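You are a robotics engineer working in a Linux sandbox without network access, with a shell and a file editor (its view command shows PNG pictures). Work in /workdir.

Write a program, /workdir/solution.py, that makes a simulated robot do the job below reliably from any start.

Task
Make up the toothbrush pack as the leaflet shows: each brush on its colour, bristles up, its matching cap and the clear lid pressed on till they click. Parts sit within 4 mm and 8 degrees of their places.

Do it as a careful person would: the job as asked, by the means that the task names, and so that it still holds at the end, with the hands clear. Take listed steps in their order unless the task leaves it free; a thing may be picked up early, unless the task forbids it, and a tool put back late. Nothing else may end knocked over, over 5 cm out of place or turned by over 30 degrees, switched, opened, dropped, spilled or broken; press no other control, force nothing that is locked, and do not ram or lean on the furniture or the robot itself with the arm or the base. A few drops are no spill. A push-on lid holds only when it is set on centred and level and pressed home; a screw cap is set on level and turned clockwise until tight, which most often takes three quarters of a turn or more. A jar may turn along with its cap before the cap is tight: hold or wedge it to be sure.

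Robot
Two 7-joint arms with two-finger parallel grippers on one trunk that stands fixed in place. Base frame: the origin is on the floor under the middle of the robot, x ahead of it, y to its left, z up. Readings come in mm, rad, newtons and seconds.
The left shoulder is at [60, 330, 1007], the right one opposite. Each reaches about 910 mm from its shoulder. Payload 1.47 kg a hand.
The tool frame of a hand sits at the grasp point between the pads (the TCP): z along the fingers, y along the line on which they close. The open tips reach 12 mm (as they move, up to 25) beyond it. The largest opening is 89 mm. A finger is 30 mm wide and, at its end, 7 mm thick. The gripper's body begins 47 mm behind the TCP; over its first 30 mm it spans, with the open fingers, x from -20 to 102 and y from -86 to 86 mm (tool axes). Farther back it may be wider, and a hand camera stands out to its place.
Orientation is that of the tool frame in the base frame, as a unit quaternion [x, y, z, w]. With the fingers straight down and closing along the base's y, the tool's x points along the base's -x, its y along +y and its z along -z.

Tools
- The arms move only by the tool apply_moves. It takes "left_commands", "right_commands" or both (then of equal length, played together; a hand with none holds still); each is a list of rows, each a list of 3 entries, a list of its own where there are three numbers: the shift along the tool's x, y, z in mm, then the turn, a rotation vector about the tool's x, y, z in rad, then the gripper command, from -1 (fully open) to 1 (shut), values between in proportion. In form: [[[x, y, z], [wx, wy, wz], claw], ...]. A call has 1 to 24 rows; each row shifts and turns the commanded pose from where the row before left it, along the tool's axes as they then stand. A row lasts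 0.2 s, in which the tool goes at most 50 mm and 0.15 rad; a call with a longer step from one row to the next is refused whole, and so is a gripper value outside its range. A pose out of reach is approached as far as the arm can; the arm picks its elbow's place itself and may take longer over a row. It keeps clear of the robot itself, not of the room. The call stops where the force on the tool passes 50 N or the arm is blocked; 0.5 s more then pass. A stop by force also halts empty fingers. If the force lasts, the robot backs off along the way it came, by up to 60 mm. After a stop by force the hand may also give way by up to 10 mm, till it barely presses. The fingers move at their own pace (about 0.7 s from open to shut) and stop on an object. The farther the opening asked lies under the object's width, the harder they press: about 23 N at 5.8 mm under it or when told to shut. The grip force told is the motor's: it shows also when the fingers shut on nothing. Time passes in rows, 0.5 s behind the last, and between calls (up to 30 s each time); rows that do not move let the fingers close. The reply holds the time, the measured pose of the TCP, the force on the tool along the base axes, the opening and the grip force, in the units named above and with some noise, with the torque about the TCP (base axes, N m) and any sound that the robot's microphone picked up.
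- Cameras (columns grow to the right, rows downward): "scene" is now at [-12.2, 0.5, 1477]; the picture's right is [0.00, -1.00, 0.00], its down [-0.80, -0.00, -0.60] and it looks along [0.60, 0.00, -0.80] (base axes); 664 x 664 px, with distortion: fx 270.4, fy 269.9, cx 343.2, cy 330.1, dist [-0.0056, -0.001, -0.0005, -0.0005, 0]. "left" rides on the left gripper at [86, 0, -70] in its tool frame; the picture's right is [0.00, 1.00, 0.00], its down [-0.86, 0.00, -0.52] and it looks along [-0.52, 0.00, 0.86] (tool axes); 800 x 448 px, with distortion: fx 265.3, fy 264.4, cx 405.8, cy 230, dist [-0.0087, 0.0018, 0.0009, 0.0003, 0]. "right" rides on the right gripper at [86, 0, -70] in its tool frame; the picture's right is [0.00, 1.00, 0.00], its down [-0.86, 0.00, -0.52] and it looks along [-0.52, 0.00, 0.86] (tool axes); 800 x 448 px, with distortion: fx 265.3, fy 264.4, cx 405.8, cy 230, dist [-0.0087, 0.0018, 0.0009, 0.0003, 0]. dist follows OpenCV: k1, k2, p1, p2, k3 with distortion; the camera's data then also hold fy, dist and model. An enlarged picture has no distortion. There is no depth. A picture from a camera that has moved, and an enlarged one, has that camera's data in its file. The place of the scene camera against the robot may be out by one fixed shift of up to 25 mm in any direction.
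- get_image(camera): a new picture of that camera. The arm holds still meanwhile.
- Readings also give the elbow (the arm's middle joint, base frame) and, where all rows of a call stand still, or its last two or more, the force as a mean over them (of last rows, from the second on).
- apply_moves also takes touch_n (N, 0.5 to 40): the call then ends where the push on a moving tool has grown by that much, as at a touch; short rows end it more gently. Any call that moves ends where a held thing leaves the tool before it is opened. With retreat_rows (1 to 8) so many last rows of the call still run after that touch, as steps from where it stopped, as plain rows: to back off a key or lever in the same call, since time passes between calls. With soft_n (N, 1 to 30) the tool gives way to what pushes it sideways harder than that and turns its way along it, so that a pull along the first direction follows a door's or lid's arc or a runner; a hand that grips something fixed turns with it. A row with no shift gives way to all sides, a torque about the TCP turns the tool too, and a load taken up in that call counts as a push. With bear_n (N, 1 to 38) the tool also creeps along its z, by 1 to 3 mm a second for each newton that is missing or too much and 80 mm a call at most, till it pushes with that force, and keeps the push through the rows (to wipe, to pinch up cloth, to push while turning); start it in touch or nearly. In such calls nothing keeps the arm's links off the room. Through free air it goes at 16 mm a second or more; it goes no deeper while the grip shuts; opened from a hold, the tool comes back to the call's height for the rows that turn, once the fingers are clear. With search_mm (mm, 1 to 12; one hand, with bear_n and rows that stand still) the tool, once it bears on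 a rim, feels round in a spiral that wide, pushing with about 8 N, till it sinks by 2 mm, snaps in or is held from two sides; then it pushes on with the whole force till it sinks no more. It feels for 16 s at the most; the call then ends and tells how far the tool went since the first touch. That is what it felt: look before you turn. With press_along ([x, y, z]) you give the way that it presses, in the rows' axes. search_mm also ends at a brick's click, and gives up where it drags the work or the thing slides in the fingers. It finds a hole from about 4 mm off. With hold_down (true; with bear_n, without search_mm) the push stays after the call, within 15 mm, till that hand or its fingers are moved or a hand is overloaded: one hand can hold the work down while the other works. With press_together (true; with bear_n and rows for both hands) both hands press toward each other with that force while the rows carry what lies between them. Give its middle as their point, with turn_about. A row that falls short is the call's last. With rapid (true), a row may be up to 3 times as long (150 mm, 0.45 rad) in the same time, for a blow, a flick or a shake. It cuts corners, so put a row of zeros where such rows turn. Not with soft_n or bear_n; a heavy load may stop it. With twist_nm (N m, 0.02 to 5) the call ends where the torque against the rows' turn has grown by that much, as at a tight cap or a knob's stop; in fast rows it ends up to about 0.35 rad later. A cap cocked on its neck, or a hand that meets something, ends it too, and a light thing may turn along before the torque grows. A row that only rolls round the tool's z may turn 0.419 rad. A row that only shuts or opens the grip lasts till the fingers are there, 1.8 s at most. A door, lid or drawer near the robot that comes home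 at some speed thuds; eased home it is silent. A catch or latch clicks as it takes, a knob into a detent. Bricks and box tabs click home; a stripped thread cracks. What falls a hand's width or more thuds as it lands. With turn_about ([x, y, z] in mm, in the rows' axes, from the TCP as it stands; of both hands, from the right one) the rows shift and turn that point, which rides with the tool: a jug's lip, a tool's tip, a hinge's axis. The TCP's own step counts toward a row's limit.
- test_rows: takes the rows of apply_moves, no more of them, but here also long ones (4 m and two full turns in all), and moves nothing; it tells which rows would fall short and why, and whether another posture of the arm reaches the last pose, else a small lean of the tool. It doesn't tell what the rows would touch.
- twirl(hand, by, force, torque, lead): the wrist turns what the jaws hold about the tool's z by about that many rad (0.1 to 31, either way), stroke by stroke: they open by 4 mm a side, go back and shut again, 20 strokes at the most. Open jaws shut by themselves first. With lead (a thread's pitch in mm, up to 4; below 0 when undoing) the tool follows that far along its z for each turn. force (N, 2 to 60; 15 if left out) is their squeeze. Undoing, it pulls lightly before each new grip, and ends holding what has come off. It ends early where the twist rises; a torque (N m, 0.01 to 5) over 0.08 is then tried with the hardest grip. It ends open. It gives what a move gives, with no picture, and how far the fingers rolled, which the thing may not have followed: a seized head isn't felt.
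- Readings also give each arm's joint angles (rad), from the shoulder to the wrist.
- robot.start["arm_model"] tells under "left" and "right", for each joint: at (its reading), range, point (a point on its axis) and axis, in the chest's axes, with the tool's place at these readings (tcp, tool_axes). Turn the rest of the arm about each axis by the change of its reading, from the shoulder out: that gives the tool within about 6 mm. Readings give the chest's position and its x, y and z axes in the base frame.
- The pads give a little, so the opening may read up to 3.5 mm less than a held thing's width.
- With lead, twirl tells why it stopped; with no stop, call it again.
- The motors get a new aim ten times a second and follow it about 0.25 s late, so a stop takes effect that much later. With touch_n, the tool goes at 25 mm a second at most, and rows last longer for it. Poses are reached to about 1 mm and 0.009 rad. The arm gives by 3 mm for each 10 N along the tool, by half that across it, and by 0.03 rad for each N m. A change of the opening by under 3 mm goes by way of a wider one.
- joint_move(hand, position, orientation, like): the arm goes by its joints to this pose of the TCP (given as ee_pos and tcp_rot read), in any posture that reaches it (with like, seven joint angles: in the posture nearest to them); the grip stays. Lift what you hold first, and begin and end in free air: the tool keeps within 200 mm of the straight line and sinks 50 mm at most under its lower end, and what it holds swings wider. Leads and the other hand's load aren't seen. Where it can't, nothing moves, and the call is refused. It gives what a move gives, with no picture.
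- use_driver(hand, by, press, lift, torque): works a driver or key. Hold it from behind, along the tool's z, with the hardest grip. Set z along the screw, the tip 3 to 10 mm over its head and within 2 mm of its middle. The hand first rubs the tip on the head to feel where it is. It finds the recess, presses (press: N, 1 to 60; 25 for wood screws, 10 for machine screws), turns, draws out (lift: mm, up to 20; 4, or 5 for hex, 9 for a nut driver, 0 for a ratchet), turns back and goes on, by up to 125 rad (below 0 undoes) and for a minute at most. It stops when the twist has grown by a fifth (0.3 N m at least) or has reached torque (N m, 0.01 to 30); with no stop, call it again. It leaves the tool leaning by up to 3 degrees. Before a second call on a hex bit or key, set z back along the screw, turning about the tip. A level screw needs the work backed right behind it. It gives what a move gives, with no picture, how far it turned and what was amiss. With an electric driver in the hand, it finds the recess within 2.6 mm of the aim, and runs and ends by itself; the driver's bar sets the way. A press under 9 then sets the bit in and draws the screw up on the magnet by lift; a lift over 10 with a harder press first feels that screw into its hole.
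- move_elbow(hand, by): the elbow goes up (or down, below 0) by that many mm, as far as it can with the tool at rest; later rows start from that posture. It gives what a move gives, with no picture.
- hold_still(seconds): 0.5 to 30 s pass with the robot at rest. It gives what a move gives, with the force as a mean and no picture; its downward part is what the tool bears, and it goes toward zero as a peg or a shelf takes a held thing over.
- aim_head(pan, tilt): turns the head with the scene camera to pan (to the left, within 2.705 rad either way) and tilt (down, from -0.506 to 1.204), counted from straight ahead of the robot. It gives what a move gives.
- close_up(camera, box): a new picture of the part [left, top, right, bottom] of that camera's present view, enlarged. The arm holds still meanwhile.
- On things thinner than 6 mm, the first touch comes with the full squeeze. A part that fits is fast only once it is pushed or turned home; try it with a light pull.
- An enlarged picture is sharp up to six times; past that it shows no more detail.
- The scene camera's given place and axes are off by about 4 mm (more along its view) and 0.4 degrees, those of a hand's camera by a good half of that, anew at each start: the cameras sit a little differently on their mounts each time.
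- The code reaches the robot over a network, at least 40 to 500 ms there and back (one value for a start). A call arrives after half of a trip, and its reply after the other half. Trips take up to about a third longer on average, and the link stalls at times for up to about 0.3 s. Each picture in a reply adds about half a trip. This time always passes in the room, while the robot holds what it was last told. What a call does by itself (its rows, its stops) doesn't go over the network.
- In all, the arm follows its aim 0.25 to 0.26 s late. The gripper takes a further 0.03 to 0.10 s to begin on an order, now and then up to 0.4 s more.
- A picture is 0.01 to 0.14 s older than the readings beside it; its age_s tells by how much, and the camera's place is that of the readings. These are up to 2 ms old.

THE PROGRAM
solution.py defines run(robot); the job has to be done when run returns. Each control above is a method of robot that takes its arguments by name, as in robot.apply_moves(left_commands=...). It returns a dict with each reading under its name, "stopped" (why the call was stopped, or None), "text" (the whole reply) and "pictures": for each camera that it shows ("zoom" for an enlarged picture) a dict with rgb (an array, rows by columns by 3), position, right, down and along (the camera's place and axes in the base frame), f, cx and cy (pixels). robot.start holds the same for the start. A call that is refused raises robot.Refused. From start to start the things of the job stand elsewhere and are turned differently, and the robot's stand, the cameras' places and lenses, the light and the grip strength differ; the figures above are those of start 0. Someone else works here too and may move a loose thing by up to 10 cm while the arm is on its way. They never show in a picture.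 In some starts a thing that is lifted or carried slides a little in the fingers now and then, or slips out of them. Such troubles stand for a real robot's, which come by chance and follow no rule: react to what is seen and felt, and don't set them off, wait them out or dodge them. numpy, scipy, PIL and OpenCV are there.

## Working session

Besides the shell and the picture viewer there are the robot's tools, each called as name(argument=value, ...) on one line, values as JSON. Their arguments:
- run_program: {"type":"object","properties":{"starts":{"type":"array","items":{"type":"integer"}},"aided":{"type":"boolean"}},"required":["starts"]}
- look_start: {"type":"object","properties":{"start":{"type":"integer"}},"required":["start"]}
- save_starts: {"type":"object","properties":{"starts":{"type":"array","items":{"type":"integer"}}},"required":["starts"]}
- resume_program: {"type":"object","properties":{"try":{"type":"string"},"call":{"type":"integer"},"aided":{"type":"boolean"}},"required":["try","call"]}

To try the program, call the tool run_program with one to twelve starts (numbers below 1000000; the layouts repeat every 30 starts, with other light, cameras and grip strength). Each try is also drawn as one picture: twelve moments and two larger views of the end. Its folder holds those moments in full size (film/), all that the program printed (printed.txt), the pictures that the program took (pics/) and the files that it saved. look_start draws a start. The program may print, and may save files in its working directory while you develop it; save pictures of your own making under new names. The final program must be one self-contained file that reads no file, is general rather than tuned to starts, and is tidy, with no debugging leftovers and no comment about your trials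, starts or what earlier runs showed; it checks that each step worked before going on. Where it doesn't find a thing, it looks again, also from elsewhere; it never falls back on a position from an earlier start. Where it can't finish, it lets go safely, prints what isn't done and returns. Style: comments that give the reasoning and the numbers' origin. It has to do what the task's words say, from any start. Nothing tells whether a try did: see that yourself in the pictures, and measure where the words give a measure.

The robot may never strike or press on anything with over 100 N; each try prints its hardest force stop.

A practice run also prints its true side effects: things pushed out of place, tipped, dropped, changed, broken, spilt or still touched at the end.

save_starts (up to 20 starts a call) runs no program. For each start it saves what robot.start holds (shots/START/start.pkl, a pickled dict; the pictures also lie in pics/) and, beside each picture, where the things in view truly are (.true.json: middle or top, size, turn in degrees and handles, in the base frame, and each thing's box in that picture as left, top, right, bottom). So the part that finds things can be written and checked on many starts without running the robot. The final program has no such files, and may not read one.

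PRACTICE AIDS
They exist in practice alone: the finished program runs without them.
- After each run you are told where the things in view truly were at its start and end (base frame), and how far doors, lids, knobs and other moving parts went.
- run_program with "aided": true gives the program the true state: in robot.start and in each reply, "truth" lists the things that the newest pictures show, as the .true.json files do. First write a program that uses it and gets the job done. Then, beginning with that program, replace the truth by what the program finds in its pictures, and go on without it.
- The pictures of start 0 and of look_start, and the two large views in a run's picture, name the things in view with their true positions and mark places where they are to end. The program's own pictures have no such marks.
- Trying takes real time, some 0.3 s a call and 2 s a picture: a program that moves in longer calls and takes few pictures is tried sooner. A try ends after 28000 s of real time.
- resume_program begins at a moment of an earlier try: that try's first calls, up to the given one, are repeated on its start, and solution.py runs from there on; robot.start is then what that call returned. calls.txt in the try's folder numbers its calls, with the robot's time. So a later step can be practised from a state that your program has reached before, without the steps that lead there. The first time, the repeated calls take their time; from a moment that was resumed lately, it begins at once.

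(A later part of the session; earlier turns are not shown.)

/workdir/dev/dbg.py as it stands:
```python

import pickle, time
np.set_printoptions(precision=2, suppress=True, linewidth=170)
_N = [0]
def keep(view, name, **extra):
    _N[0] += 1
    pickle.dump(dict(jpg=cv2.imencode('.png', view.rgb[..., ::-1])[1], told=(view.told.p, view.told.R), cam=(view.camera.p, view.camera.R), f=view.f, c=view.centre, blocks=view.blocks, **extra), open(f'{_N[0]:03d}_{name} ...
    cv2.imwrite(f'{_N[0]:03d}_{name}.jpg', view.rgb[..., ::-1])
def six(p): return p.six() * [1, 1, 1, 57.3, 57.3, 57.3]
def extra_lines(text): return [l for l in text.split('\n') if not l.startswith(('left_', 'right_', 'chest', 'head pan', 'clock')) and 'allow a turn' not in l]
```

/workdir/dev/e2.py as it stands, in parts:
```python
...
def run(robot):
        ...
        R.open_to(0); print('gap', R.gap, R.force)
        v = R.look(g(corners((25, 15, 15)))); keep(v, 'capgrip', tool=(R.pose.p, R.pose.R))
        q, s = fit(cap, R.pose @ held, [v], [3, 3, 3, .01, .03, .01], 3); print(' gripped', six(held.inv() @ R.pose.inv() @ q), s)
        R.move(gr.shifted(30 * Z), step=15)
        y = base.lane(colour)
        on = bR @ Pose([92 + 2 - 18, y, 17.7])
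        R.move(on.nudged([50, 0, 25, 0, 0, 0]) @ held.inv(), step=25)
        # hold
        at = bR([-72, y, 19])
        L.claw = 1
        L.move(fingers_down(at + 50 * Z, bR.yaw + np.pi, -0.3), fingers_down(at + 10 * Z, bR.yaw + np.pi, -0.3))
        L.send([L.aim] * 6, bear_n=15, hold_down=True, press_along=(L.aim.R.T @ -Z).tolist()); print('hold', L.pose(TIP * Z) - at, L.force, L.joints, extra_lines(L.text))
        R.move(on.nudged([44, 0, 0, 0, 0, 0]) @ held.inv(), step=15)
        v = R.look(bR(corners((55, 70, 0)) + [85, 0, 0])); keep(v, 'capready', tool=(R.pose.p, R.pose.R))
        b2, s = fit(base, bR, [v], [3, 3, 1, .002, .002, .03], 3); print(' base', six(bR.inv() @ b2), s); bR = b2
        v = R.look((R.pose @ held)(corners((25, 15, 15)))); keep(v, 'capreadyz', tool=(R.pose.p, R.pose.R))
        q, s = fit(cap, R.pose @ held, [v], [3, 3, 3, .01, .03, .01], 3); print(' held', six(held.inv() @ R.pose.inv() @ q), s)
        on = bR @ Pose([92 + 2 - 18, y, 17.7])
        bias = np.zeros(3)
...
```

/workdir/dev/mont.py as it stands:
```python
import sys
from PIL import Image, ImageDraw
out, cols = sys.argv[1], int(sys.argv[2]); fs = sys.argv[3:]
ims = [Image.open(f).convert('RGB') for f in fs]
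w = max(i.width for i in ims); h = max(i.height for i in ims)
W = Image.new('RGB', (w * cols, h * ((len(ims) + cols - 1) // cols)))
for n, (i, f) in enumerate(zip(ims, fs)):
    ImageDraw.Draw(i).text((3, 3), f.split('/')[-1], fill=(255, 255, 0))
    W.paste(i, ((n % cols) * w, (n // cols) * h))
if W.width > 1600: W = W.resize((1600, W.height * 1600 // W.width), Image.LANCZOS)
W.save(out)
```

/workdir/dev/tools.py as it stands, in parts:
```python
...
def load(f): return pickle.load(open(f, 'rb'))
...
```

```bash
cd /workdir && r=runs/008_start2; python3 dev/mont.py m1.png 2 $r/002_capgrip.jpg $r/003_capready.jpg $r/005_ins.jpg $r/006_ins.jpg $r/007_ins.jpg $r/008_capon.jpg; head -c 5000 $r/printed.txt
```

```text
dict_keys(['stopped', 'text', 'clock', 'left_ee_pos', 'left_tcp_rot', 'left_ft_force', 'left_mean force', 'left_wrist_torque', 'left_finger_gap', 'left_grip_force', 'left_joint angles', 'left_elbow', 'right_ee_pos', 'right_tcp_rot', 'right_ft_force', 'right_mean force', 'right_wrist_torque', 'right_finger_gap', 'right_grip_force', 'right_joint angles', 'right_elbow', "left joints allow a turn about the tool's z of", 'chest position', 'chest axes', 'head pan, tilt', 'pictures', 'arm_model'])
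green 0.0 [-0.14  0.08  0.2   0.   -0.01  0.11] 0.9416666666666667
gap 16.8 [ 0.26  0.08 -0.31]
 gripped [-0.36 -0.06  0.81 -0.03  0.22  0.  ] 0.967741935483871
hold [ 7.73  0.63 -0.43] [-1.96  1.54  8.52] [ 0.39  0.79 -0.04  1.48  0.44  0.79  1.69] []
 base [ 1.87  1.4   0.17  0.    0.01 -0.24] 0.7375
 held [-1.87  0.12  2.27  0.26 -0.67  0.04] 0.78125
  dx 41 [41.3   0.06 -0.39  0.1  -0.01 -0.  ] [-0.01  0.02  0.06] []
  dx 38 [38.2   0.1  -0.2   0.1  -0.01 -0.  ] [ 0.07  0.07 -0.23] []
  dx 36 [37.4   0.14  1.    0.1  -0.01 -0.  ] [ 0.48 -0.06  0.11] []
  dx 34 [34.98 -0.25  0.2   0.1  -0.01 -0.  ] [-0.01 -0.28 -0.08] []
  dx 32 [33.09 -0.06  0.6   0.1  -0.01 -0.  ] [-0.25 -0.27 -0.13] []
  dx 30 [30.09  0.07  0.8   0.1  -0.01 -0.  ] [0.   0.08 0.12] []
  dx 28 [28.09 -0.04  1.1   0.1  -0.01 -0.  ] [0.23 0.12 0.12] []
  dx 25 [25.03  1.11  0.4   0.1  -0.01 -0.  ] [-0.19 -0.23  0.02] []
  dx 20 [20.98  0.09  0.8   0.1  -0.01 -0.  ] [-0.16 -0.19 -0.19] []
  dx 15 [15.55 -0.56  0.8   0.1  -0.01 -0.  ] [ 0.12 -0.07  0.33] []
  dx 10 [10.46 -0.23  0.    0.1  -0.01 -0.  ] [-0.07  0.05 -0.43] []
  dx 7 [ 7.17  0.02  0.1   0.1  -0.01 -0.  ] [ 0.09 -0.03  0.13] []
  dx 5 [ 4.87  0.13 -0.3   0.1  -0.01 -0.  ] [ 0.13  0.55 -0.08] []
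  dx 3 [ 2.86  0.02 -0.1   0.1  -0.01 -0.  ] [-0.02  0.16 -0.22] []
  dx 2 [ 2.05 -0.14  0.2   0.1  -0.01 -0.  ] [-0.18 -0.04 -0.21] []
  dx 1 [ 0.58  0.43  0.5   0.1  -0.01 -0.  ] [ 0.2   0.29 -0.03] []
  dx 0 [-0.43  0.37  0.9   0.1  -0.01 -0.  ] [ 0.09 -0.3  -0.09] []
  dx -1 [-1.43  0.22 -0.    0.1  -0.01 -0.  ] [ 0.11  0.07 -0.43] []
  dx -2 [-1.33  0.31  0.1   0.1  -0.01 -0.  ] [-0.01  0.15  0.02] []
  dx -3 [-2.71  0.78  0.5   0.1  -0.01 -0.  ] [ 0.2  -0.17  0.05] []
  dx -4 [-3.94  0.13 -0.1   0.1  -0.01 -0.  ] [-0.07  0.32 -0.15] []
  dx -5 [-4.84  0.27  0.5   0.1  -0.01 -0.  ] [-0.16  0.19  0.19] []
  dx -6 [-5.94  0.12 -0.3   0.1  -0.01 -0.  ] [-0.06 -0.06 -0.15] []
  dx -7 [-6.95 -0.03 -0.    0.1  -0.01 -0.  ] [0.03 0.1  0.07] []
  dx -8 [-7.77 -0.39  0.3   0.1  -0.01 -0.  ] [ 0.31  0.12 -0.37] []
  dx -9 [-8.66 -0.25  0.5   0.1  -0.01 -0.  ] [ 0.08 -0.24 -0.07] []
  dx -10 [-9.88 -0.5   0.8   0.1  -0.01 -0.  ] [-0.12  0.02 -0.17] []
 base [ 1.05  0.79 -0.19  0.    0.02 -0.34] 0.825
blue 0.0 [ 0.08  0.04  0.27 -0.   -0.01  0.26] 0.8583333333333333
gap 17.0 [ 0.03 -0.13  0.02]
 gripped [-1.08  0.51  0.76 -0.01  0.22 -0.01] 0.967741935483871
hold [-1.04 -0.69  0.17] [-3.45  1.43 13.08] [ 0.44  0.61 -0.02  1.78  0.47  0.67  1.67] []
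 base [ 1.86  2.51 -0.24  0.    0.01 -0.17] 0.55625
 held [-1.07  0.3   0.95 -0.07 -0.03  0.01] 0.9032258064516129
  dx 41 [41.44 -0.45 -0.52  0.14  0.04  0.4 ] [0.03 0.2  0.13] []
  dx 38 [38.57  0.46 -0.42  0.14  0.04  0.4 ] [ 0.12  0.18 -0.07] []
  dx 36 [36.06  0.35 -0.02  0.14  0.04  0.4 ] [-0.4  -0.19 -0.04] []
  dx 34 [33.96  0.33  0.18  0.14  0.04  0.4 ] [ 0.24 -0.15  0.51] []
  dx 32 [31.72 -0.79  0.78  0.14  0.04  0.4 ] [ 0.12 -0.01  0.04] []
  dx 30 [29.82 -0.72  0.67  0.14  0.04  0.4 ] [ 0.2   0.04 -0.13] []
  dx 28 [27.72 -0.64  0.97  0.14  0.04  0.4 ] [ 0.14  0.26 -0.13] []
  dx 25 [24.82 -0.53  0.17  0.14  0.04  0.4 ] [0.43 0.16 0.09] []
  dx 20 [20.21 -0.86  0.37  0.14  0.04  0.4 ] [ 0.05  0.27 -0.25] []
  dx 15 [15.31 -0.68  0.27  0.14  0.04  0.4 ] [0.11 0.2  0.03] []
  dx 10 [10.29 -0.99  0.36  0.14  0.04  0.4 ] [ 0.11  0.45 -0.06] []
  dx 7 [ 6.99 -0.97 -0.54  0.14  0.04  0.4 ] [-0.23  0.25 -0.32] []
  dx 5 [ 4.59 -0.88 -0.24  0.14  0.04  0.4 ] [-0.11  0.04 -0.09] []
  dx 3 [ 2.8  -0.72  0.06  0.14  0.04  0.4 ] [-0.32  0.12 -0.06] []
  dx 2 [ 1.59 -0.97  0.16  0.14  0.04  0.4 ] [-0.14 -0.34  0.06] []
  dx 1 [ 0.48 -1.23  0.56  0.14  0.04  0.4 ] [-0.05 -0.11 -0.24] []
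  dx 0 [-0.19 -0.31  0.26  0.14  0.04  0.4 ] [ 0.05 -0.34 -0.05] []
  dx -1 [-1.19 -0.27 -0.64  0.14  0.04  0.4 ] [-0.09  0.23 -0.16] []
  dx -2 [-1.47  0.14 -0.34  0.14  0.04  0.4 ] [ 0.24 -0.13  0.23] []
  dx -3 [-2.48 -0.02  0.05  0.14  0.04  0.4 ] [ 0.39 -0.08 -0.01] []
  dx -4 [-3.58 -0.08  0.45  0.14  0.04  0.4 ] [ 0.12  0.14 -0.29] []
  dx -5 [-5.88  0.11  0.45  0.14  0.04  0.4 ] [-0.06  0.31  0.17] []
  dx -6 [-6.69 -0.36 -0.25  0.14  0.04  0.4 ] [ 0.25 -0.26 -0.11] []
  dx -7 [-8.   -0.52 -0.05  0.14  0.04  0.4 ] [-0.01  0.16  0.1 ] []
  dx -8 [-8.8  -0.49  0.05  0.14  0.04  0.4 ] [ 0.12  0.12 -0.12] []
  dx -9 [-10.1   -0.44   0.25   0.14   0.04   0.4 ] [-0.23  0.11 -0.18] []
  dx -10 [-10.81  -0.81   0.35   0.14   0.04   0.4 ] [ 0.28 -0.05 -0.1 ] []
 base [ 0.4   1.54  0
```

View /workdir/m1.png

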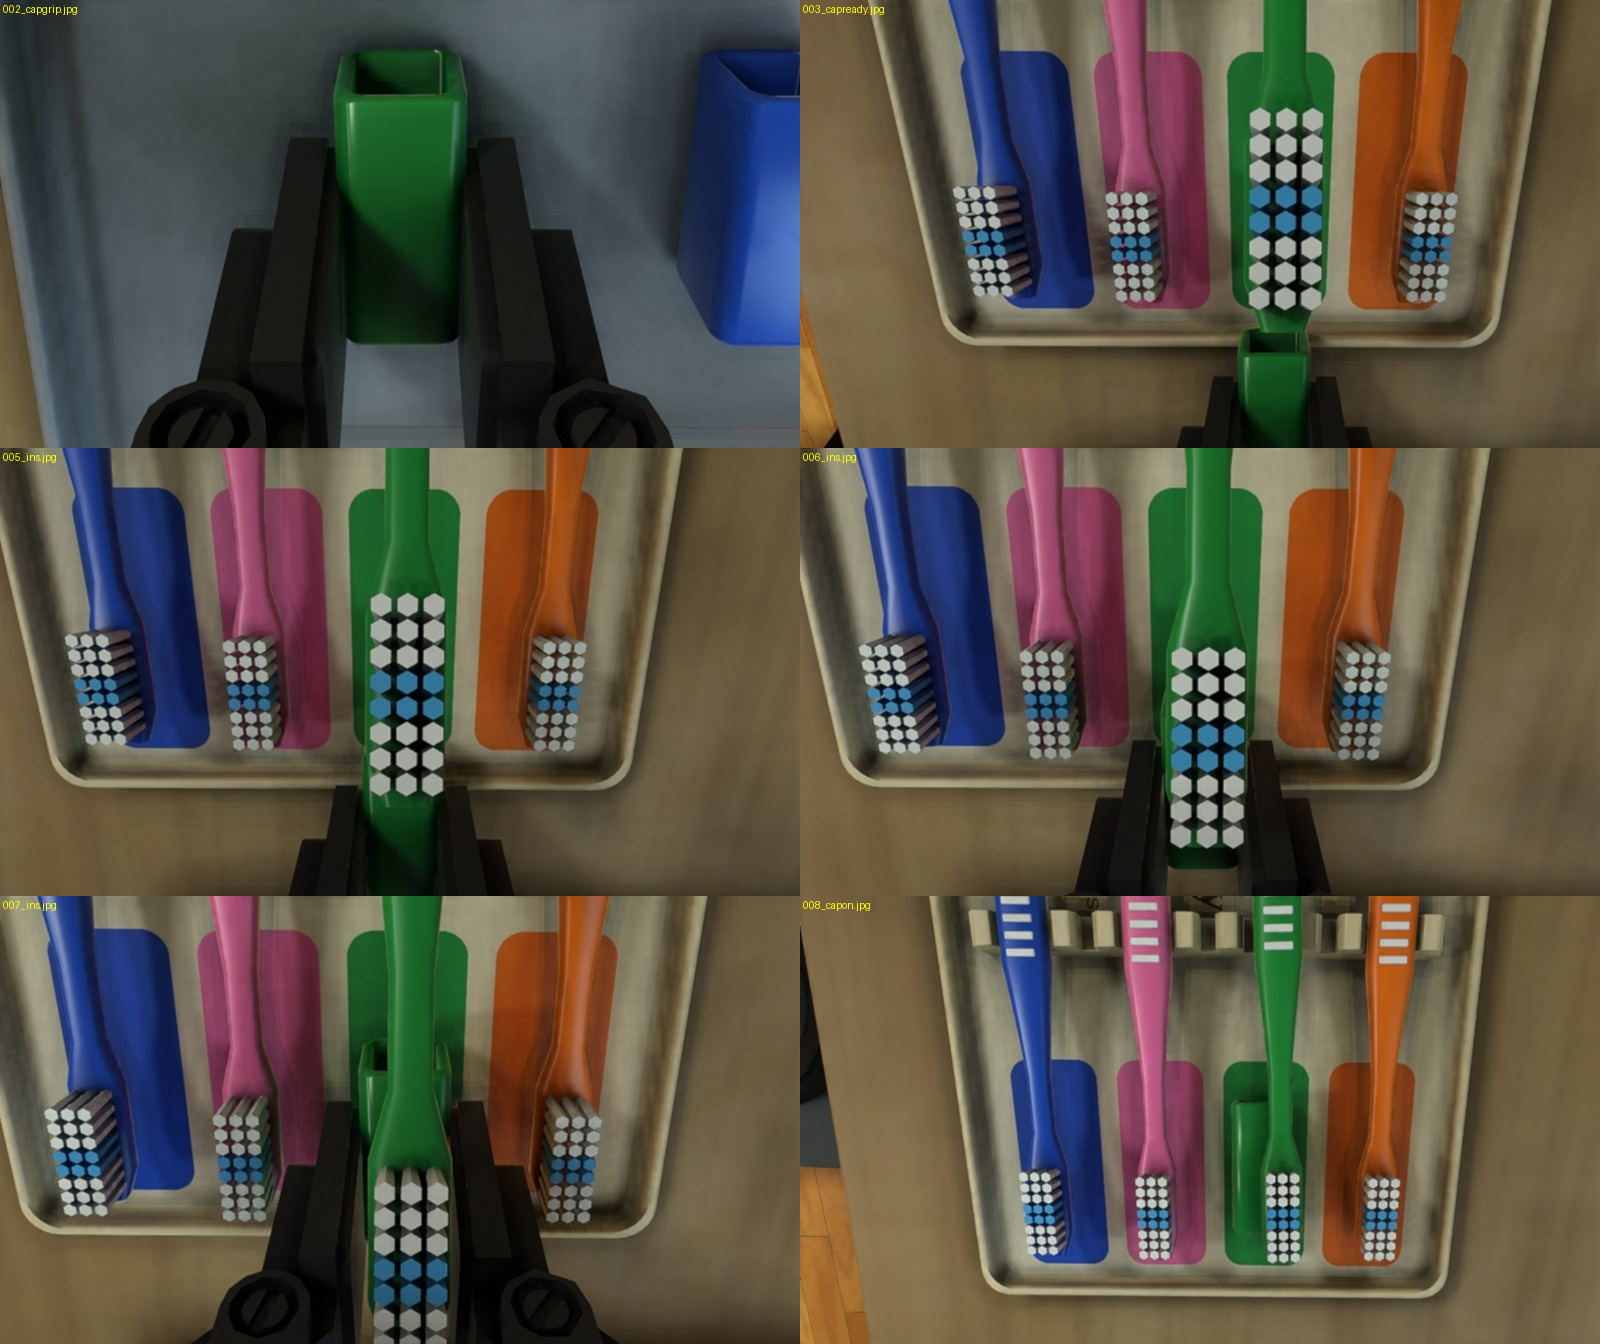

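```bash
cd /workdir && sed -i 's/at = bR(\[-72, y, 19\])/at = bR([-33, y, 19])/; s/bR.yaw + np.pi, -0.3), fingers_down(at + 10 \* Z, bR.yaw + np.pi, -0.3))/bR.yaw + np.pi, -0.3), fingers_down(at + 8 * Z, bR.yaw + np.pi, -0.3))/' dev/e2.py && cat dev/a_geo.py dev/b_view.py dev/c_model.py dev/d_hand.py dev/dbg.py dev/e2.py > solution.py; grep -n "at = bR\|at + 8" solution.py; python3 dev/mont.py m1.png 1 runs/008_start2/film.png; ls runs/008_start2/film
```

```text
558:    hand.move(fingers_down(at + 40 * Z, h), fingers_down(at + 8 * Z, h), step=25)
589:        at = bR([-33, y, 19])
591:        L.move(fingers_down(at + 50 * Z, bR.yaw + np.pi, -0.3), fingers_down(at + 8 * Z, bR.yaw + np.pi, -0.3))
00_0s.png
01_23s.png
02_42s.png
03_70s.png
04_87s.png
05_114s.png
06_135s.png
07_168s.png
08_201s.png
09_253s.png
10_296s.png
11_357s.png
```

View /workdir/m1.png

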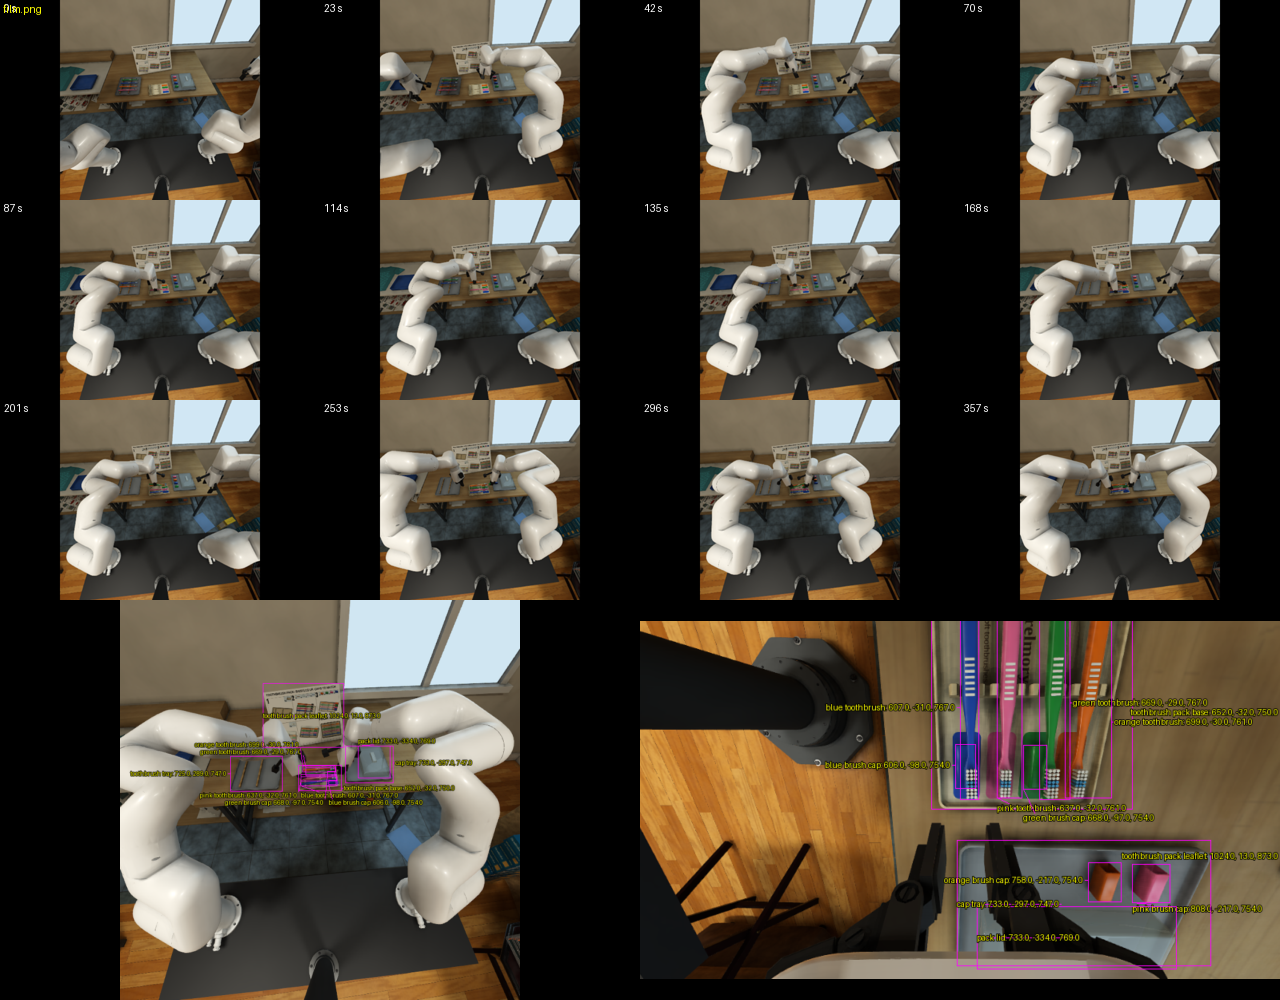

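resume_program(try="007_start2", call=158)

```text
start 2: the program ran to its end; ended at 361 s after 101 calls; force stops 0; side effects: none; picture: runs/009_start2/film.png
truly, at the start (base frame, mm): toothbrush pack base middle [646.0, -26.0, 750.0], turned -87.0 degrees; blue toothbrush middle [750.0, 290.0, 763.0], turned 178.0 degrees; pink toothbrush middle [650.0, 294.0, 763.0], turned 178.0 degrees; green toothbrush middle [800.0, 287.0, 763.0], turned 178.0 degrees; orange toothbrush middle [700.0, 292.0, 763.0], turned 178.0 degrees; blue brush cap middle [708.0, -217.0, 754.0], turned 180.0 degrees; pink brush cap middle [808.0, -217.0, 754.0], turned 180.0 degrees; green brush cap middle [658.0, -217.0, 754.0], turned 180.0 degrees; orange brush cap middle [758.0, -217.0, 754.0], turned 180.0 degrees; pack lid middle [733.0, -334.0, 769.0], turned 0.0 degrees
truly, at the end (base frame, mm): toothbrush pack base middle [652.0, -25.0, 750.0], turned -88.0 degrees; blue toothbrush middle [605.0, -26.0, 762.0], turned -178.0 degrees; pink toothbrush middle [637.0, -25.0, 761.0], turned -178.0 degrees; green toothbrush middle [667.0, -24.0, 762.0], turned -178.0 degrees; orange toothbrush middle [699.0, -23.0, 761.0], turned -178.0 degrees; blue brush cap middle [607.0, -103.0, 756.0], turned -178.0 degrees; pink brush cap middle [808.0, -217.0, 754.0], turned 180.0 degrees; green brush cap middle [669.0, -102.0, 756.0], turned -178.0 degrees; orange brush cap middle [758.0, -217.0, 754.0], turned 180.0 degrees; pack lid middle [733.0, -334.0, 769.0], turned 0.0 degrees; cap tray middle [733.0, -297.0, 747.0], turned -90.0 degrees; toothbrush tray middle [725.0, 289.0, 747.0], turned -93.0 degrees; toothbrush pack leaflet middle [1024.0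, 13.0, 873.0], turned -80.0 degrees
0.27 -0.5 ] [7.48 0.07 1.48] []
  dx -8 [-0.72  1.68  0.68  0.29 -0.44 -0.58] [8.41 1.02 1.49] []
  dx -9 [-1.25  1.64  0.7   0.37 -0.35 -0.66] [9.26 0.49 1.71] []
  dx -10 [-1.9   2.13  0.58  0.29 -0.44 -0.58] [ 9.21 -0.78  2.23] []
 base [-2.23  1.24  0.24  0.    0.01 -0.92] 0.7875
blue 0.0 [-0.16 -0.05  0.3   0.   -0.    0.31] 0.9916666666666667
gap 16.8 [0.07 0.08 0.29]
 gripped [-0.33 -0.3   0.79 -0.08  0.28  0.06] 1.0
hold [ 0.77 -0.54  2.77] [-4.1   1.69 14.61] [ 0.49  0.66 -0.03  1.69  0.44  0.69  1.75] []
 base [ 1.    1.77 -0.28  0.01  0.01 -0.04] 0.6875
 held [-0.56 -0.21  1.05  0.08  0.05 -0.02] 0.95
  dx 41 [40.09 -0.89 -0.99  0.17  0.12  0.14] [-0.08 -0.06  0.34] []
  dx 38 [37.4  -0.4   0.    0.17  0.12  0.14] [ 0.1   0.04 -0.09] []
  dx 36 [34.83  0.69  1.2   0.17  0.12  0.14] [ 0.09 -0.02  0.04] []
  dx 34 [32.8  -0.45  0.3   0.17  0.12  0.14] [-0.02 -0.36 -0.12] []
  dx 32 [30.72  0.42 -0.5   0.17  0.12  0.14] [ 0.12 -0.29  0.13] []
  dx 30 [29.83  0.55 -0.3   0.17  0.12  0.14] [-0.07  0.17 -0.22] []
  dx 28 [27.83  0.77 -0.2   0.33  0.12  0.12] [-0.01  0.07  1.11] []
  dx 25 [24.93  0.67 -0.51  0.33  0.12  0.12] [0.33 1.44 1.06] []
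  dx 20 [19.82  0.43 -0.31  0.33  0.12  0.12] [0.85 2.21 1.68] []
  dx 15 [14.51  0.33 -0.21  0.31  0.12 -0.04] [1.26 1.98 2.76] []
  dx 10 [ 9.5   0.07 -0.32  0.33  0.12  0.12] [0.76 1.91 2.46] []
  dx 7 [ 6.6   0.16 -0.12  0.33  0.12  0.12] [0.94 1.14 1.66] []
  dx 5 [ 4.4   0.23 -0.42  0.33  0.12  0.12] [0.3  0.55 0.92] []
  dx 3 [ 2.43  1.   -0.32  0.33  0.12  0.12] [0.99 0.13 2.68] []
  dx 2 [ 1.83  1.12 -0.22  0.33  0.12  0.12] [ 0.84 -0.18  3.77] []
  dx 1 [ 1.64  1.32 -0.22  0.33  0.12  0.12] [ 1.56 -0.56  3.71] []
  dx 0 [0.74 1.45 0.38 0.33 0.12 0.12] [2.11 0.04 4.18] ['heard: snap']
  dx -1 [0.67 1.63 0.36 0.25 0.04 0.13] [ 2.72 -1.19  4.69] []
  dx -2 [ 0.57  1.65  0.46  0.23  0.04 -0.03] [ 3.66 -0.98  4.02] []
  dx -3 [ 0.48  1.76  0.46  0.23  0.04 -0.03] [ 4.76 -0.81  4.63] []
  dx -4 [ 0.35  1.74  0.42  0.27 -0.2  -0.36] [5.36 0.03 4.31] []
  dx -5 [ 0.    1.83  0.45  0.29 -0.04 -0.2 ] [ 7.26 -1.17  6.14] []
  dx -6 [-0.24  2.03  0.42  0.29 -0.2  -0.2 ] [ 8.05 -1.39  6.15] []
  dx -7 [-0.32  2.44  0.52  0.29 -0.2  -0.2 ] [ 7.54 -1.33  6.01] []
  dx -8 [-0.55  2.4   0.53  0.36 -0.12 -0.37] [ 8.03 -0.21  5.95] []
  dx -9 [-0.8   2.34  0.5   0.2  -0.29 -0.27] [ 9.06 -0.69  6.17] []
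  dx -10 [-1.7   2.37  0.8   0.2  -0.29 -0.27] [ 9.74 -1.03  6.76] []
 base [-1.48  2.11  0.   -0.01  0.01 -0.06] 0.7
```

```bash
cd /workdir && r=runs/009_start2; python3 dev/mont.py m1.png 2 $r/002_capgrip.jpg $r/003_capready.jpg $r/005_ins.jpg $r/006_ins.jpg $r/007_ins.jpg $r/008_capon.jpg $r/016_capon.jpg $r/011_capready.jpg; head -n 34 $r/printed.txt | tail -n 33
```

```text
green 0.0 [-0.12  0.11  0.18  0.   -0.01  0.16] 0.9916666666666667
gap 16.4 [ 0.26  0.08 -0.31]
 gripped [-0.19 -0.37  0.55 -0.04  0.22  0.02] 0.8833333333333333
hold [7.59 0.05 3.04] [-2.76  1.46 10.06] [ 0.45  0.84 -0.04  1.37  0.41  0.83  1.77] []
 base [ 0.72  1.31 -0.1  -0.01  0.01 -0.05] 0.79375
 held [-0.57 -0.29  1.13  0.12 -0.12 -0.  ] 0.9344262295081968
  dx 41 [40.7   0.64 -0.66  0.26 -0.19 -0.17] [ 0.27  0.05 -0.07] []
  dx 38 [38.29  0.56  0.24  0.26 -0.19 -0.17] [-0.08  0.01 -0.16] []
  dx 36 [35.87  0.18  0.54  0.26 -0.19 -0.17] [-0.16  0.12  0.32] []
  dx 34 [34.81 -0.97 -0.06  0.26 -0.19 -0.17] [-0.04 -0.04 -0.3 ] []
  dx 32 [32.96  0.12  0.54  0.26 -0.19 -0.17] [ 0.21  0.41 -0.21] []
  dx 30 [29.86  0.7   0.75  0.34 -0.11 -0.17] [-0.03  0.11 -0.06] []
  dx 28 [27.66  0.74  0.95  0.32 -0.11 -0.33] [0.18 0.78 0.04] []
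  dx 25 [24.87  0.52  0.23  0.26 -0.19 -0.17] [-0.11  0.38  0.02] []
  dx 20 [20.24  0.5   0.55  0.32 -0.11 -0.33] [ 0.59  1.33 -0.11] []
  dx 15 [14.31  0.19  0.35  0.32 -0.11 -0.33] [0.4  1.24 0.34] []
  dx 10 [10.01  0.2  -0.15  0.32 -0.11 -0.33] [0.39 1.77 0.47] []
  dx 7 [ 6.83  0.11  0.03  0.26 -0.19 -0.17] [0.66 0.68 0.14] []
  dx 5 [ 4.81  0.33 -0.26  0.34 -0.11 -0.17] [0.25 0.34 1.34] []
  dx 3 [ 2.82  0.53 -0.26  0.34 -0.11 -0.17] [0.62 0.45 1.82] []
  dx 2 [ 2.33  0.35 -0.07  0.24 -0.19 -0.33] [0.99 0.39 0.5 ] []
  dx 1 [ 1.35  1.23  0.74  0.32 -0.11 -0.33] [2.49 0.67 0.36] ['heard: snap']
  dx 0 [ 1.38  1.27  0.73  0.39 -0.2  -0.42] [2.23 1.15 0.35] []
  dx -1 [ 1.19  1.51  0.73  0.24 -0.19 -0.33] [ 3.48 -0.63  1.73] []
  dx -2 [ 1.1   1.59  0.73  0.39 -0.2  -0.42] [4.8  0.43 1.48] []
  dx -3 [ 0.95  1.64  0.7   0.23 -0.36 -0.41] [ 5.97 -0.56  1.69] []
  dx -4 [ 0.65  1.65  1.    0.23 -0.36 -0.41] [ 6.7  -0.97  1.82] []
  dx -5 [ 0.36  1.87  1.    0.23 -0.36 -0.41] [ 6.36 -1.12  2.13] []
  dx -6 [-0.06  2.03  0.61  0.3  -0.27 -0.5 ] [7.37 0.22 1.65] []
  dx -7 [-0.26  2.04  0.61  0.3  -0.27 -0.5 ] [7.48 0.07 1.48] []
  dx -8 [-0.72  1.68  0.68  0.29 -0.44 -0.58] [8.41 1.02 1.49] []
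  dx -9 [-1.25  1.64  0.7   0.37 -0.35 -0.66] [9.26 0.49 1.71] []
  dx -10 [-1.9   2.13  0.58  0.29 -0.44 -0.58] [ 9.21 -0.78  2.23] []
```

View /workdir/m1.png

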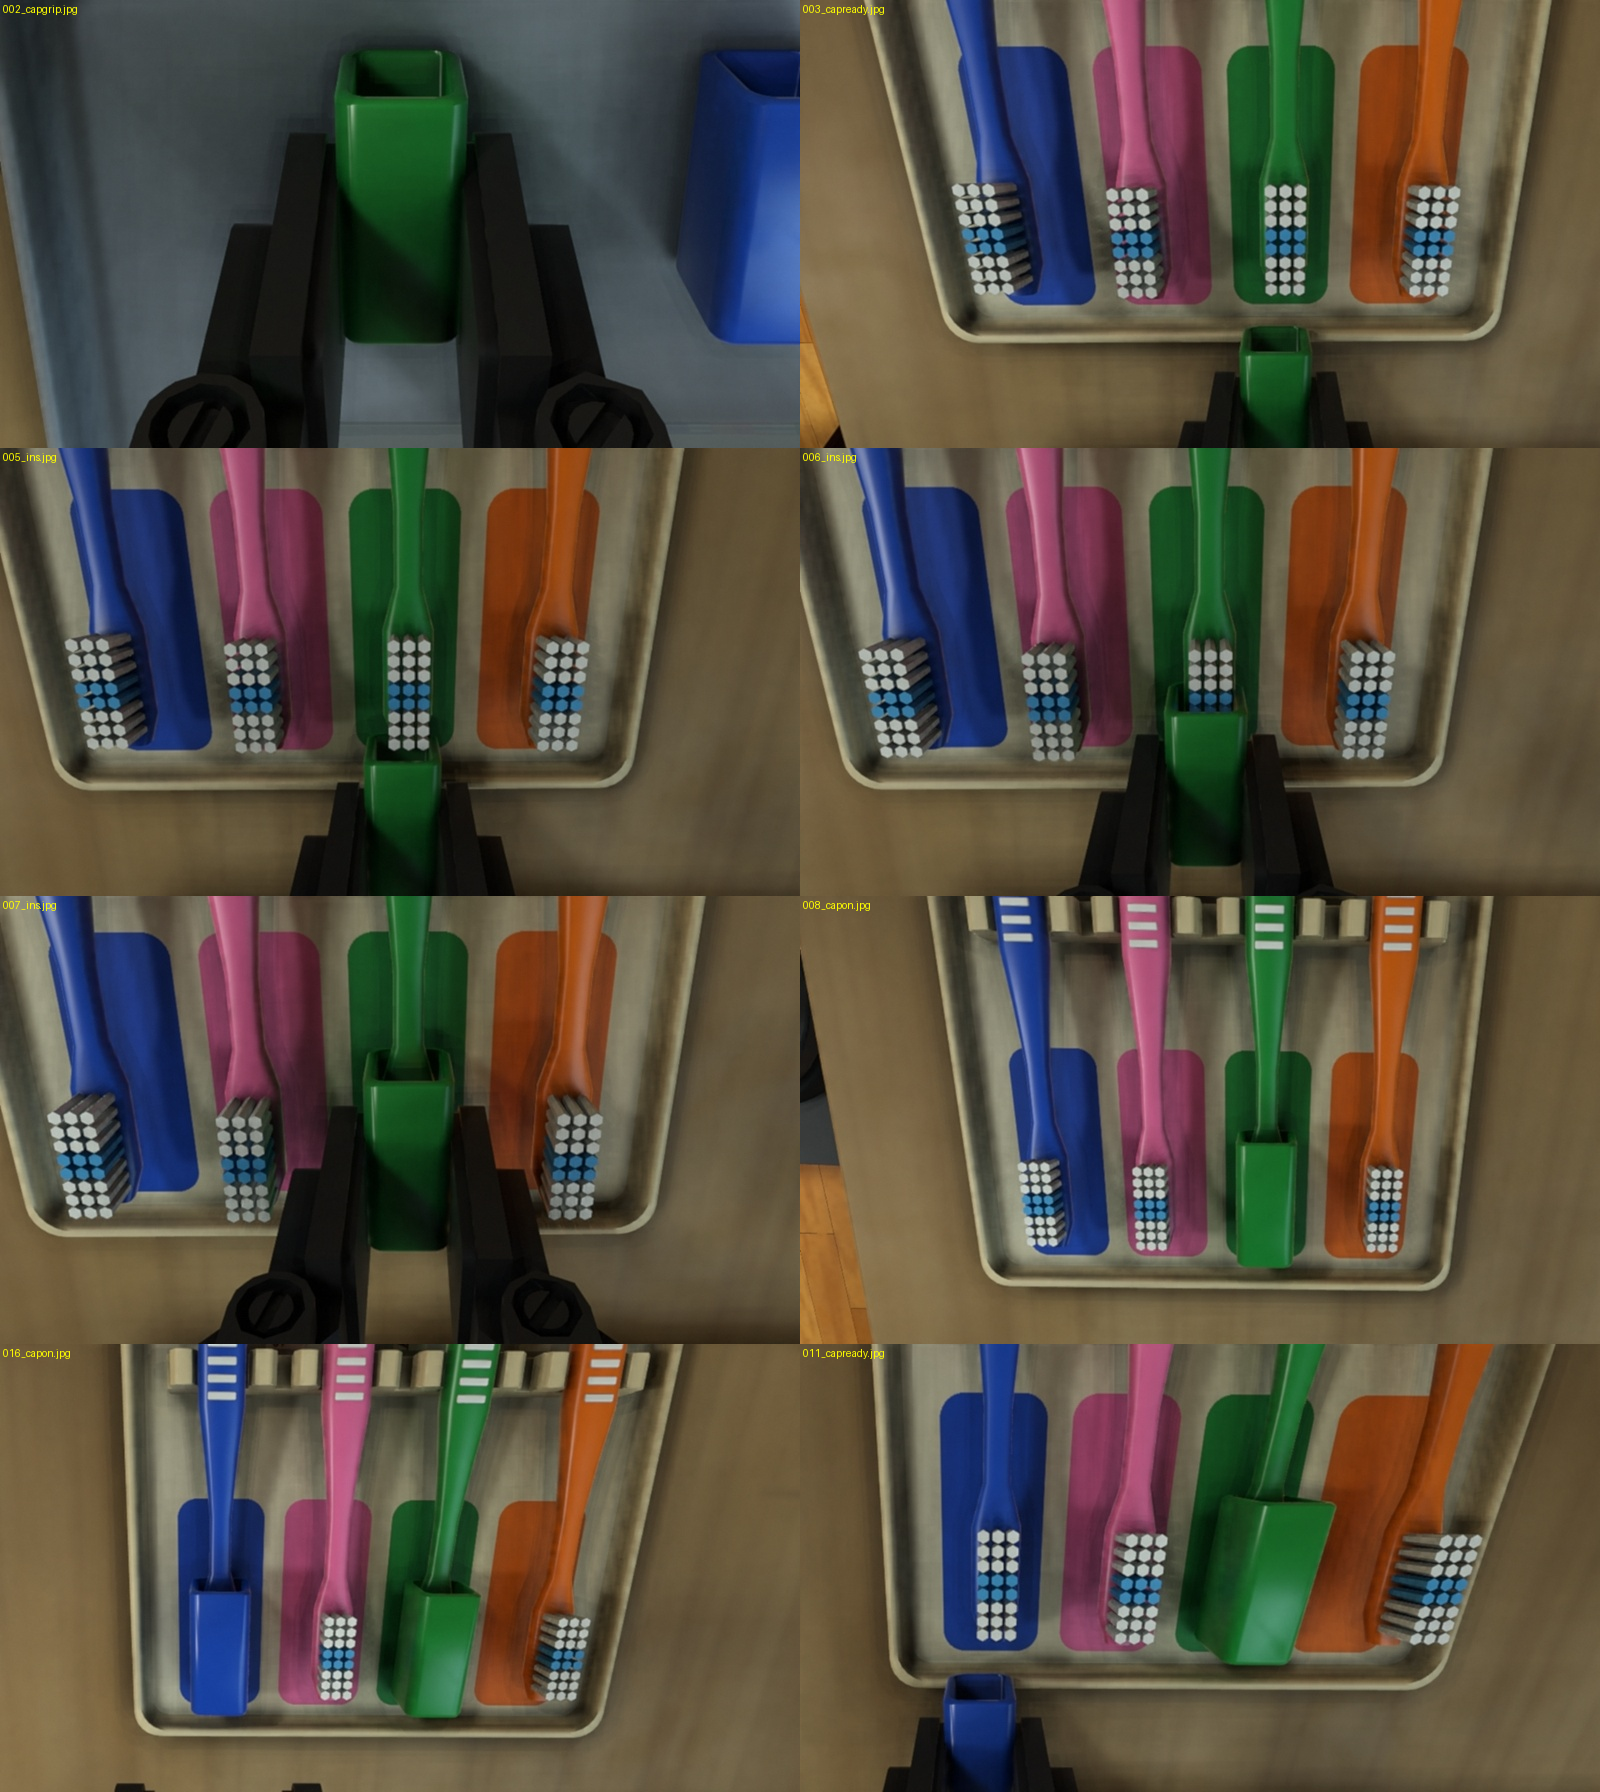

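```bash
cd /workdir && ls runs/004_start21 runs/005_start21; cat dev/tools.py; python3 -c "
import json;d=json.load(open('shots/21/pics/000_scene.true.json'))
for t in (d if isinstance(d,list) else d['things']): print(t)"
```

```text
runs/004_start21:
base_end.pkl
base_end.png
base_end0.pkl
base_end0.png
base_end1.pkl
base_end1.png
base_end2.pkl
base_end2.png
base_end_z.pkl
base_end_z.png
base_side.pkl
base_side.png
base_side0.pkl
base_side0.png
base_side1.pkl
base_side1.png
base_side2.pkl
base_side2.png
base_side_z.pkl
base_side_z.png
base_top.pkl
base_top.png
base_top0.pkl
base_top0.png
base_top1.pkl
base_top1.png
base_top2.pkl
base_top2.png
base_top_z.pkl
base_top_z.png
brush_side.pkl
brush_side.png
brush_side_head.pkl
brush_side_head.png
brush_side_z.pkl
brush_side_z.png
brush_top.pkl
brush_top.png
brush_top_z.pkl
brush_top_z.png
calls.txt
cap_end.pkl
cap_end.png
cap_end2.pkl
cap_end2.png
cap_end2_z.pkl
cap_end2_z.png
cap_end_z.pkl
cap_end_z.png
cap_top.pkl
cap_top.png
cap_top_z.pkl
cap_top_z.png
film
film.png
lid_side.pkl
lid_side.png
lid_side_z.pkl
lid_side_z.png
pics
printed.txt
solution.py

runs/005_start21:
calls.txt
film
film.png
fing-1.pkl
fing-1.png
fing0.2.pkl
fing0.2.png
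fing0.55.pkl
fing0.55.png
fing0.73.pkl
fing0.73.png
fing1.pkl
fing1.png
held.pkl
held.png
l0.pkl
l0.png
l0_z.pkl
l0_z.png
l0h.pkl
l0h.png
l1.pkl
l1.png
l1_z.pkl
l1_z.png
l1h.pkl
l1h.png
l2.pkl
l2.png
l2_z.pkl
l2_z.png
l2h.pkl
l2h.png
pics
printed.txt
solution.py
v0.pkl
v0.png
v0_z.pkl
v0_z.png
v1.pkl
v1.png
v1_z.pkl
v1_z.png
v2.pkl
v2.png
v2_z.pkl
v2_z.png
v3.pkl
v3.png
v3_z.pkl
v3_z.png
v4.pkl
v4.png
v4_z.pkl
v4_z.png
v5.pkl
v5.png
v5_z.pkl
v5_z.png
import numpy as np, pickle, cv2
from scipy.spatial.transform import Rotation as Rot
from scipy.optimize import least_squares
from PIL import Image, ImageDraw
np.set_printoptions(precision=2, suppress=True, linewidth=160)
def load(f): return pickle.load(open(f, 'rb'))
def camR(p):
    return Rot.from_matrix(np.array([p['right'], p['down'], p['along']]).T).as_matrix()
def corrected(p, c):
    q = dict(p); R = camR(p)
    q['position'] = p['position'] + R @ c[:3]
    R = R @ Rot.from_rotvec(c[3:6]).as_matrix()
    q['right'], q['down'], q['along'] = R.T
    return q
def proj(p, P):
    d = (np.asarray(P, float) - p['position']) @ camR(p)
    x, y = d[..., 0] / d[..., 2], d[..., 1] / d[..., 2]
    if p.get('dist') is not None:
        k1, k2, p1, p2, k3 = p['dist']; r2 = x * x + y * y; k = 1 + k1 * r2 + k2 * r2 * r2
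        x, y = x * k + 2 * p1 * x * y + p2 * (r2 + 2 * x * x), y * k + p1 * (r2 + 2 * y * y) + 2 * p2 * x * y
    return np.stack([p['cx'] + p['f'] * x, p['cy'] + p.get('fy', p['f']) * y], -1)
def ray(p, uv):
    uv = np.asarray(uv, float)
    d = np.stack([(uv[..., 0] - p['cx']) / p['f'], (uv[..., 1] - p['cy']) / p.get('fy', p['f']), np.ones(uv.shape[:-1])], -1)
    return d @ camR(p).T
def hit(p, uv, z):
    d = ray(p, uv); return p['position'] + d * ((z - p['position'][2]) / d[..., 2])[..., None]
def ortho(p, o, ex, ey, xr, yr, s=4, grid=10):
    xs = np.arange(xr[0], xr[1], 1 / s); ys = np.arange(yr[1], yr[0], -1 / s)
    X, Y = np.meshgrid(xs, ys)
    uv = proj(p, o + X[..., None] * ex + Y[..., None] * ey).astype(np.float32)
    im = cv2.remap(p['rgb'], uv[..., 0], uv[..., 1], cv2.INTER_LINEAR)
    if grid:
        for x in range(int(np.ceil(xr[0] / grid) * grid), int(xr[1]), grid):
            u = int(round((x - xr[0]) * s)); im[::3, u] = (255, 0, 0) if x == 0 else (0, 0, 0)
            cv2.putText(im, str(x), (u + 1, 10), 0, 0.33, (0, 0, 255), 1)
        for y in range(int(np.floor(yr[1] / grid) * grid), int(yr[0]), -grid):
            v = int(round((yr[1] - y) * s)); im[v, ::3] = (255, 0, 0) if y == 0 else (0, 0, 0)
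            cv2.putText(im, str(y), (1, v + 10), 0, 0.33, (0, 0, 255), 1)
    return im
{'name': 'toothbrush pack base', 'centre': [601.0, -40.0, 750.0], 'size': [214.0, 146.0, 21.0], 'yaw': 78.0, 'tilt': 0, 'foot_top_z': [740.0, 761.0], 'box': [318, 383, 394, 435]}
{'name': 'blue toothbrush', 'centre': [683.0, 250.0, 763.0], 'size': [12.0, 16.0, 185.0], 'yaw': -174.0, 'tilt': 90, 'foot_top_z': [755.0, 771.0]}
{'name': 'pink toothbrush', 'centre': [583.0, 240.0, 763.0], 'size': [12.0, 16.0, 185.0], 'yaw': -174.0, 'tilt': 90, 'foot_top_z': [755.0, 771.0], 'box': [233, 402, 296, 412]}
{'name': 'green toothbrush', 'centre': [733.0, 255.0, 763.0], 'size': [12.0, 16.0, 185.0], 'yaw': -174.0, 'tilt': 90, 'foot_top_z': [755.0, 771.0]}
{'name': 'orange toothbrush', 'centre': [633.0, 245.0, 763.0], 'size': [12.0, 16.0, 185.0], 'yaw': -174.0, 'tilt': 90, 'foot_top_z': [755.0, 771.0], 'box': [236, 389, 297, 398]}
{'name': 'blue brush cap', 'centre': [658.0, -217.0, 754.0], 'size': [16.0, 20.0, 36.0], 'yaw': 180.0, 'tilt': 90, 'foot_top_z': [744.0, 764.0], 'box': [406, 388, 419, 396]}
{'name': 'pink brush cap', 'centre': [758.0, -217.0, 754.0], 'size': [16.0, 20.0, 36.0], 'yaw': 180.0, 'tilt': 90, 'foot_top_z': [744.0, 764.0], 'box': [402, 366, 414, 373]}
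{'name': 'green brush cap', 'centre': [608.0, -217.0, 754.0], 'size': [16.0, 20.0, 36.0], 'yaw': 180.0, 'tilt': 90, 'foot_top_z': [744.0, 764.0], 'box': [408, 401, 421, 409]}
{'name': 'orange brush cap', 'centre': [708.0, -217.0, 754.0], 'size': [16.0, 20.0, 36.0], 'yaw': 180.0, 'tilt': 90, 'foot_top_z': [744.0, 764.0], 'box': [404, 377, 416, 384]}
{'name': 'pack lid', 'centre': [683.0, -334.0, 769.0], 'size': [207.0, 139.0, 50.0], 'yaw': 0.0, 'tilt': 0, 'foot_top_z': [744.0, 794.0], 'box': [420, 360, 480, 416]}
{'name': 'toothbrush tray', 'centre': [658.0, 246.0, 747.0], 'size': [240.0, 260.0, 15.0], 'yaw': -84.0, 'tilt': 0, 'foot_top_z': [740.0, 755.0], 'box': [222, 361, 307, 429]}
```

View /workdir/runs/009_start2/film.png

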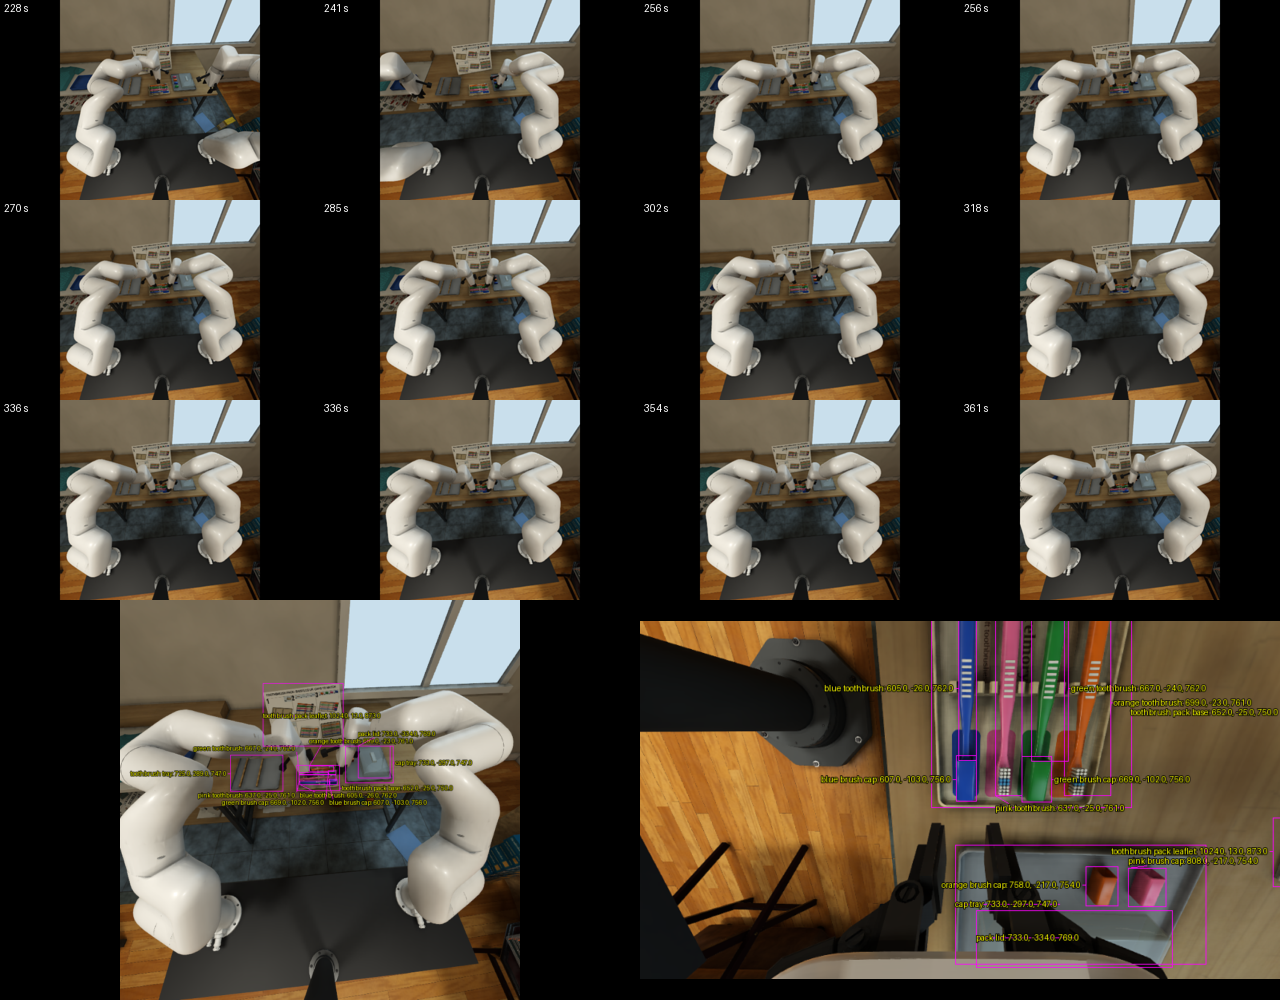

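```bash
cd /workdir && r=runs/005_start21; python3 dev/mont.py m1.png 2 $r/l0_z.png $r/l0h.png $r/l1_z.png $r/l1h.png $r/l2_z.png $r/l2h.png runs/004_start21/lid_side.png runs/004_start21/lid_side_z.png
```

```text
(no output)
```

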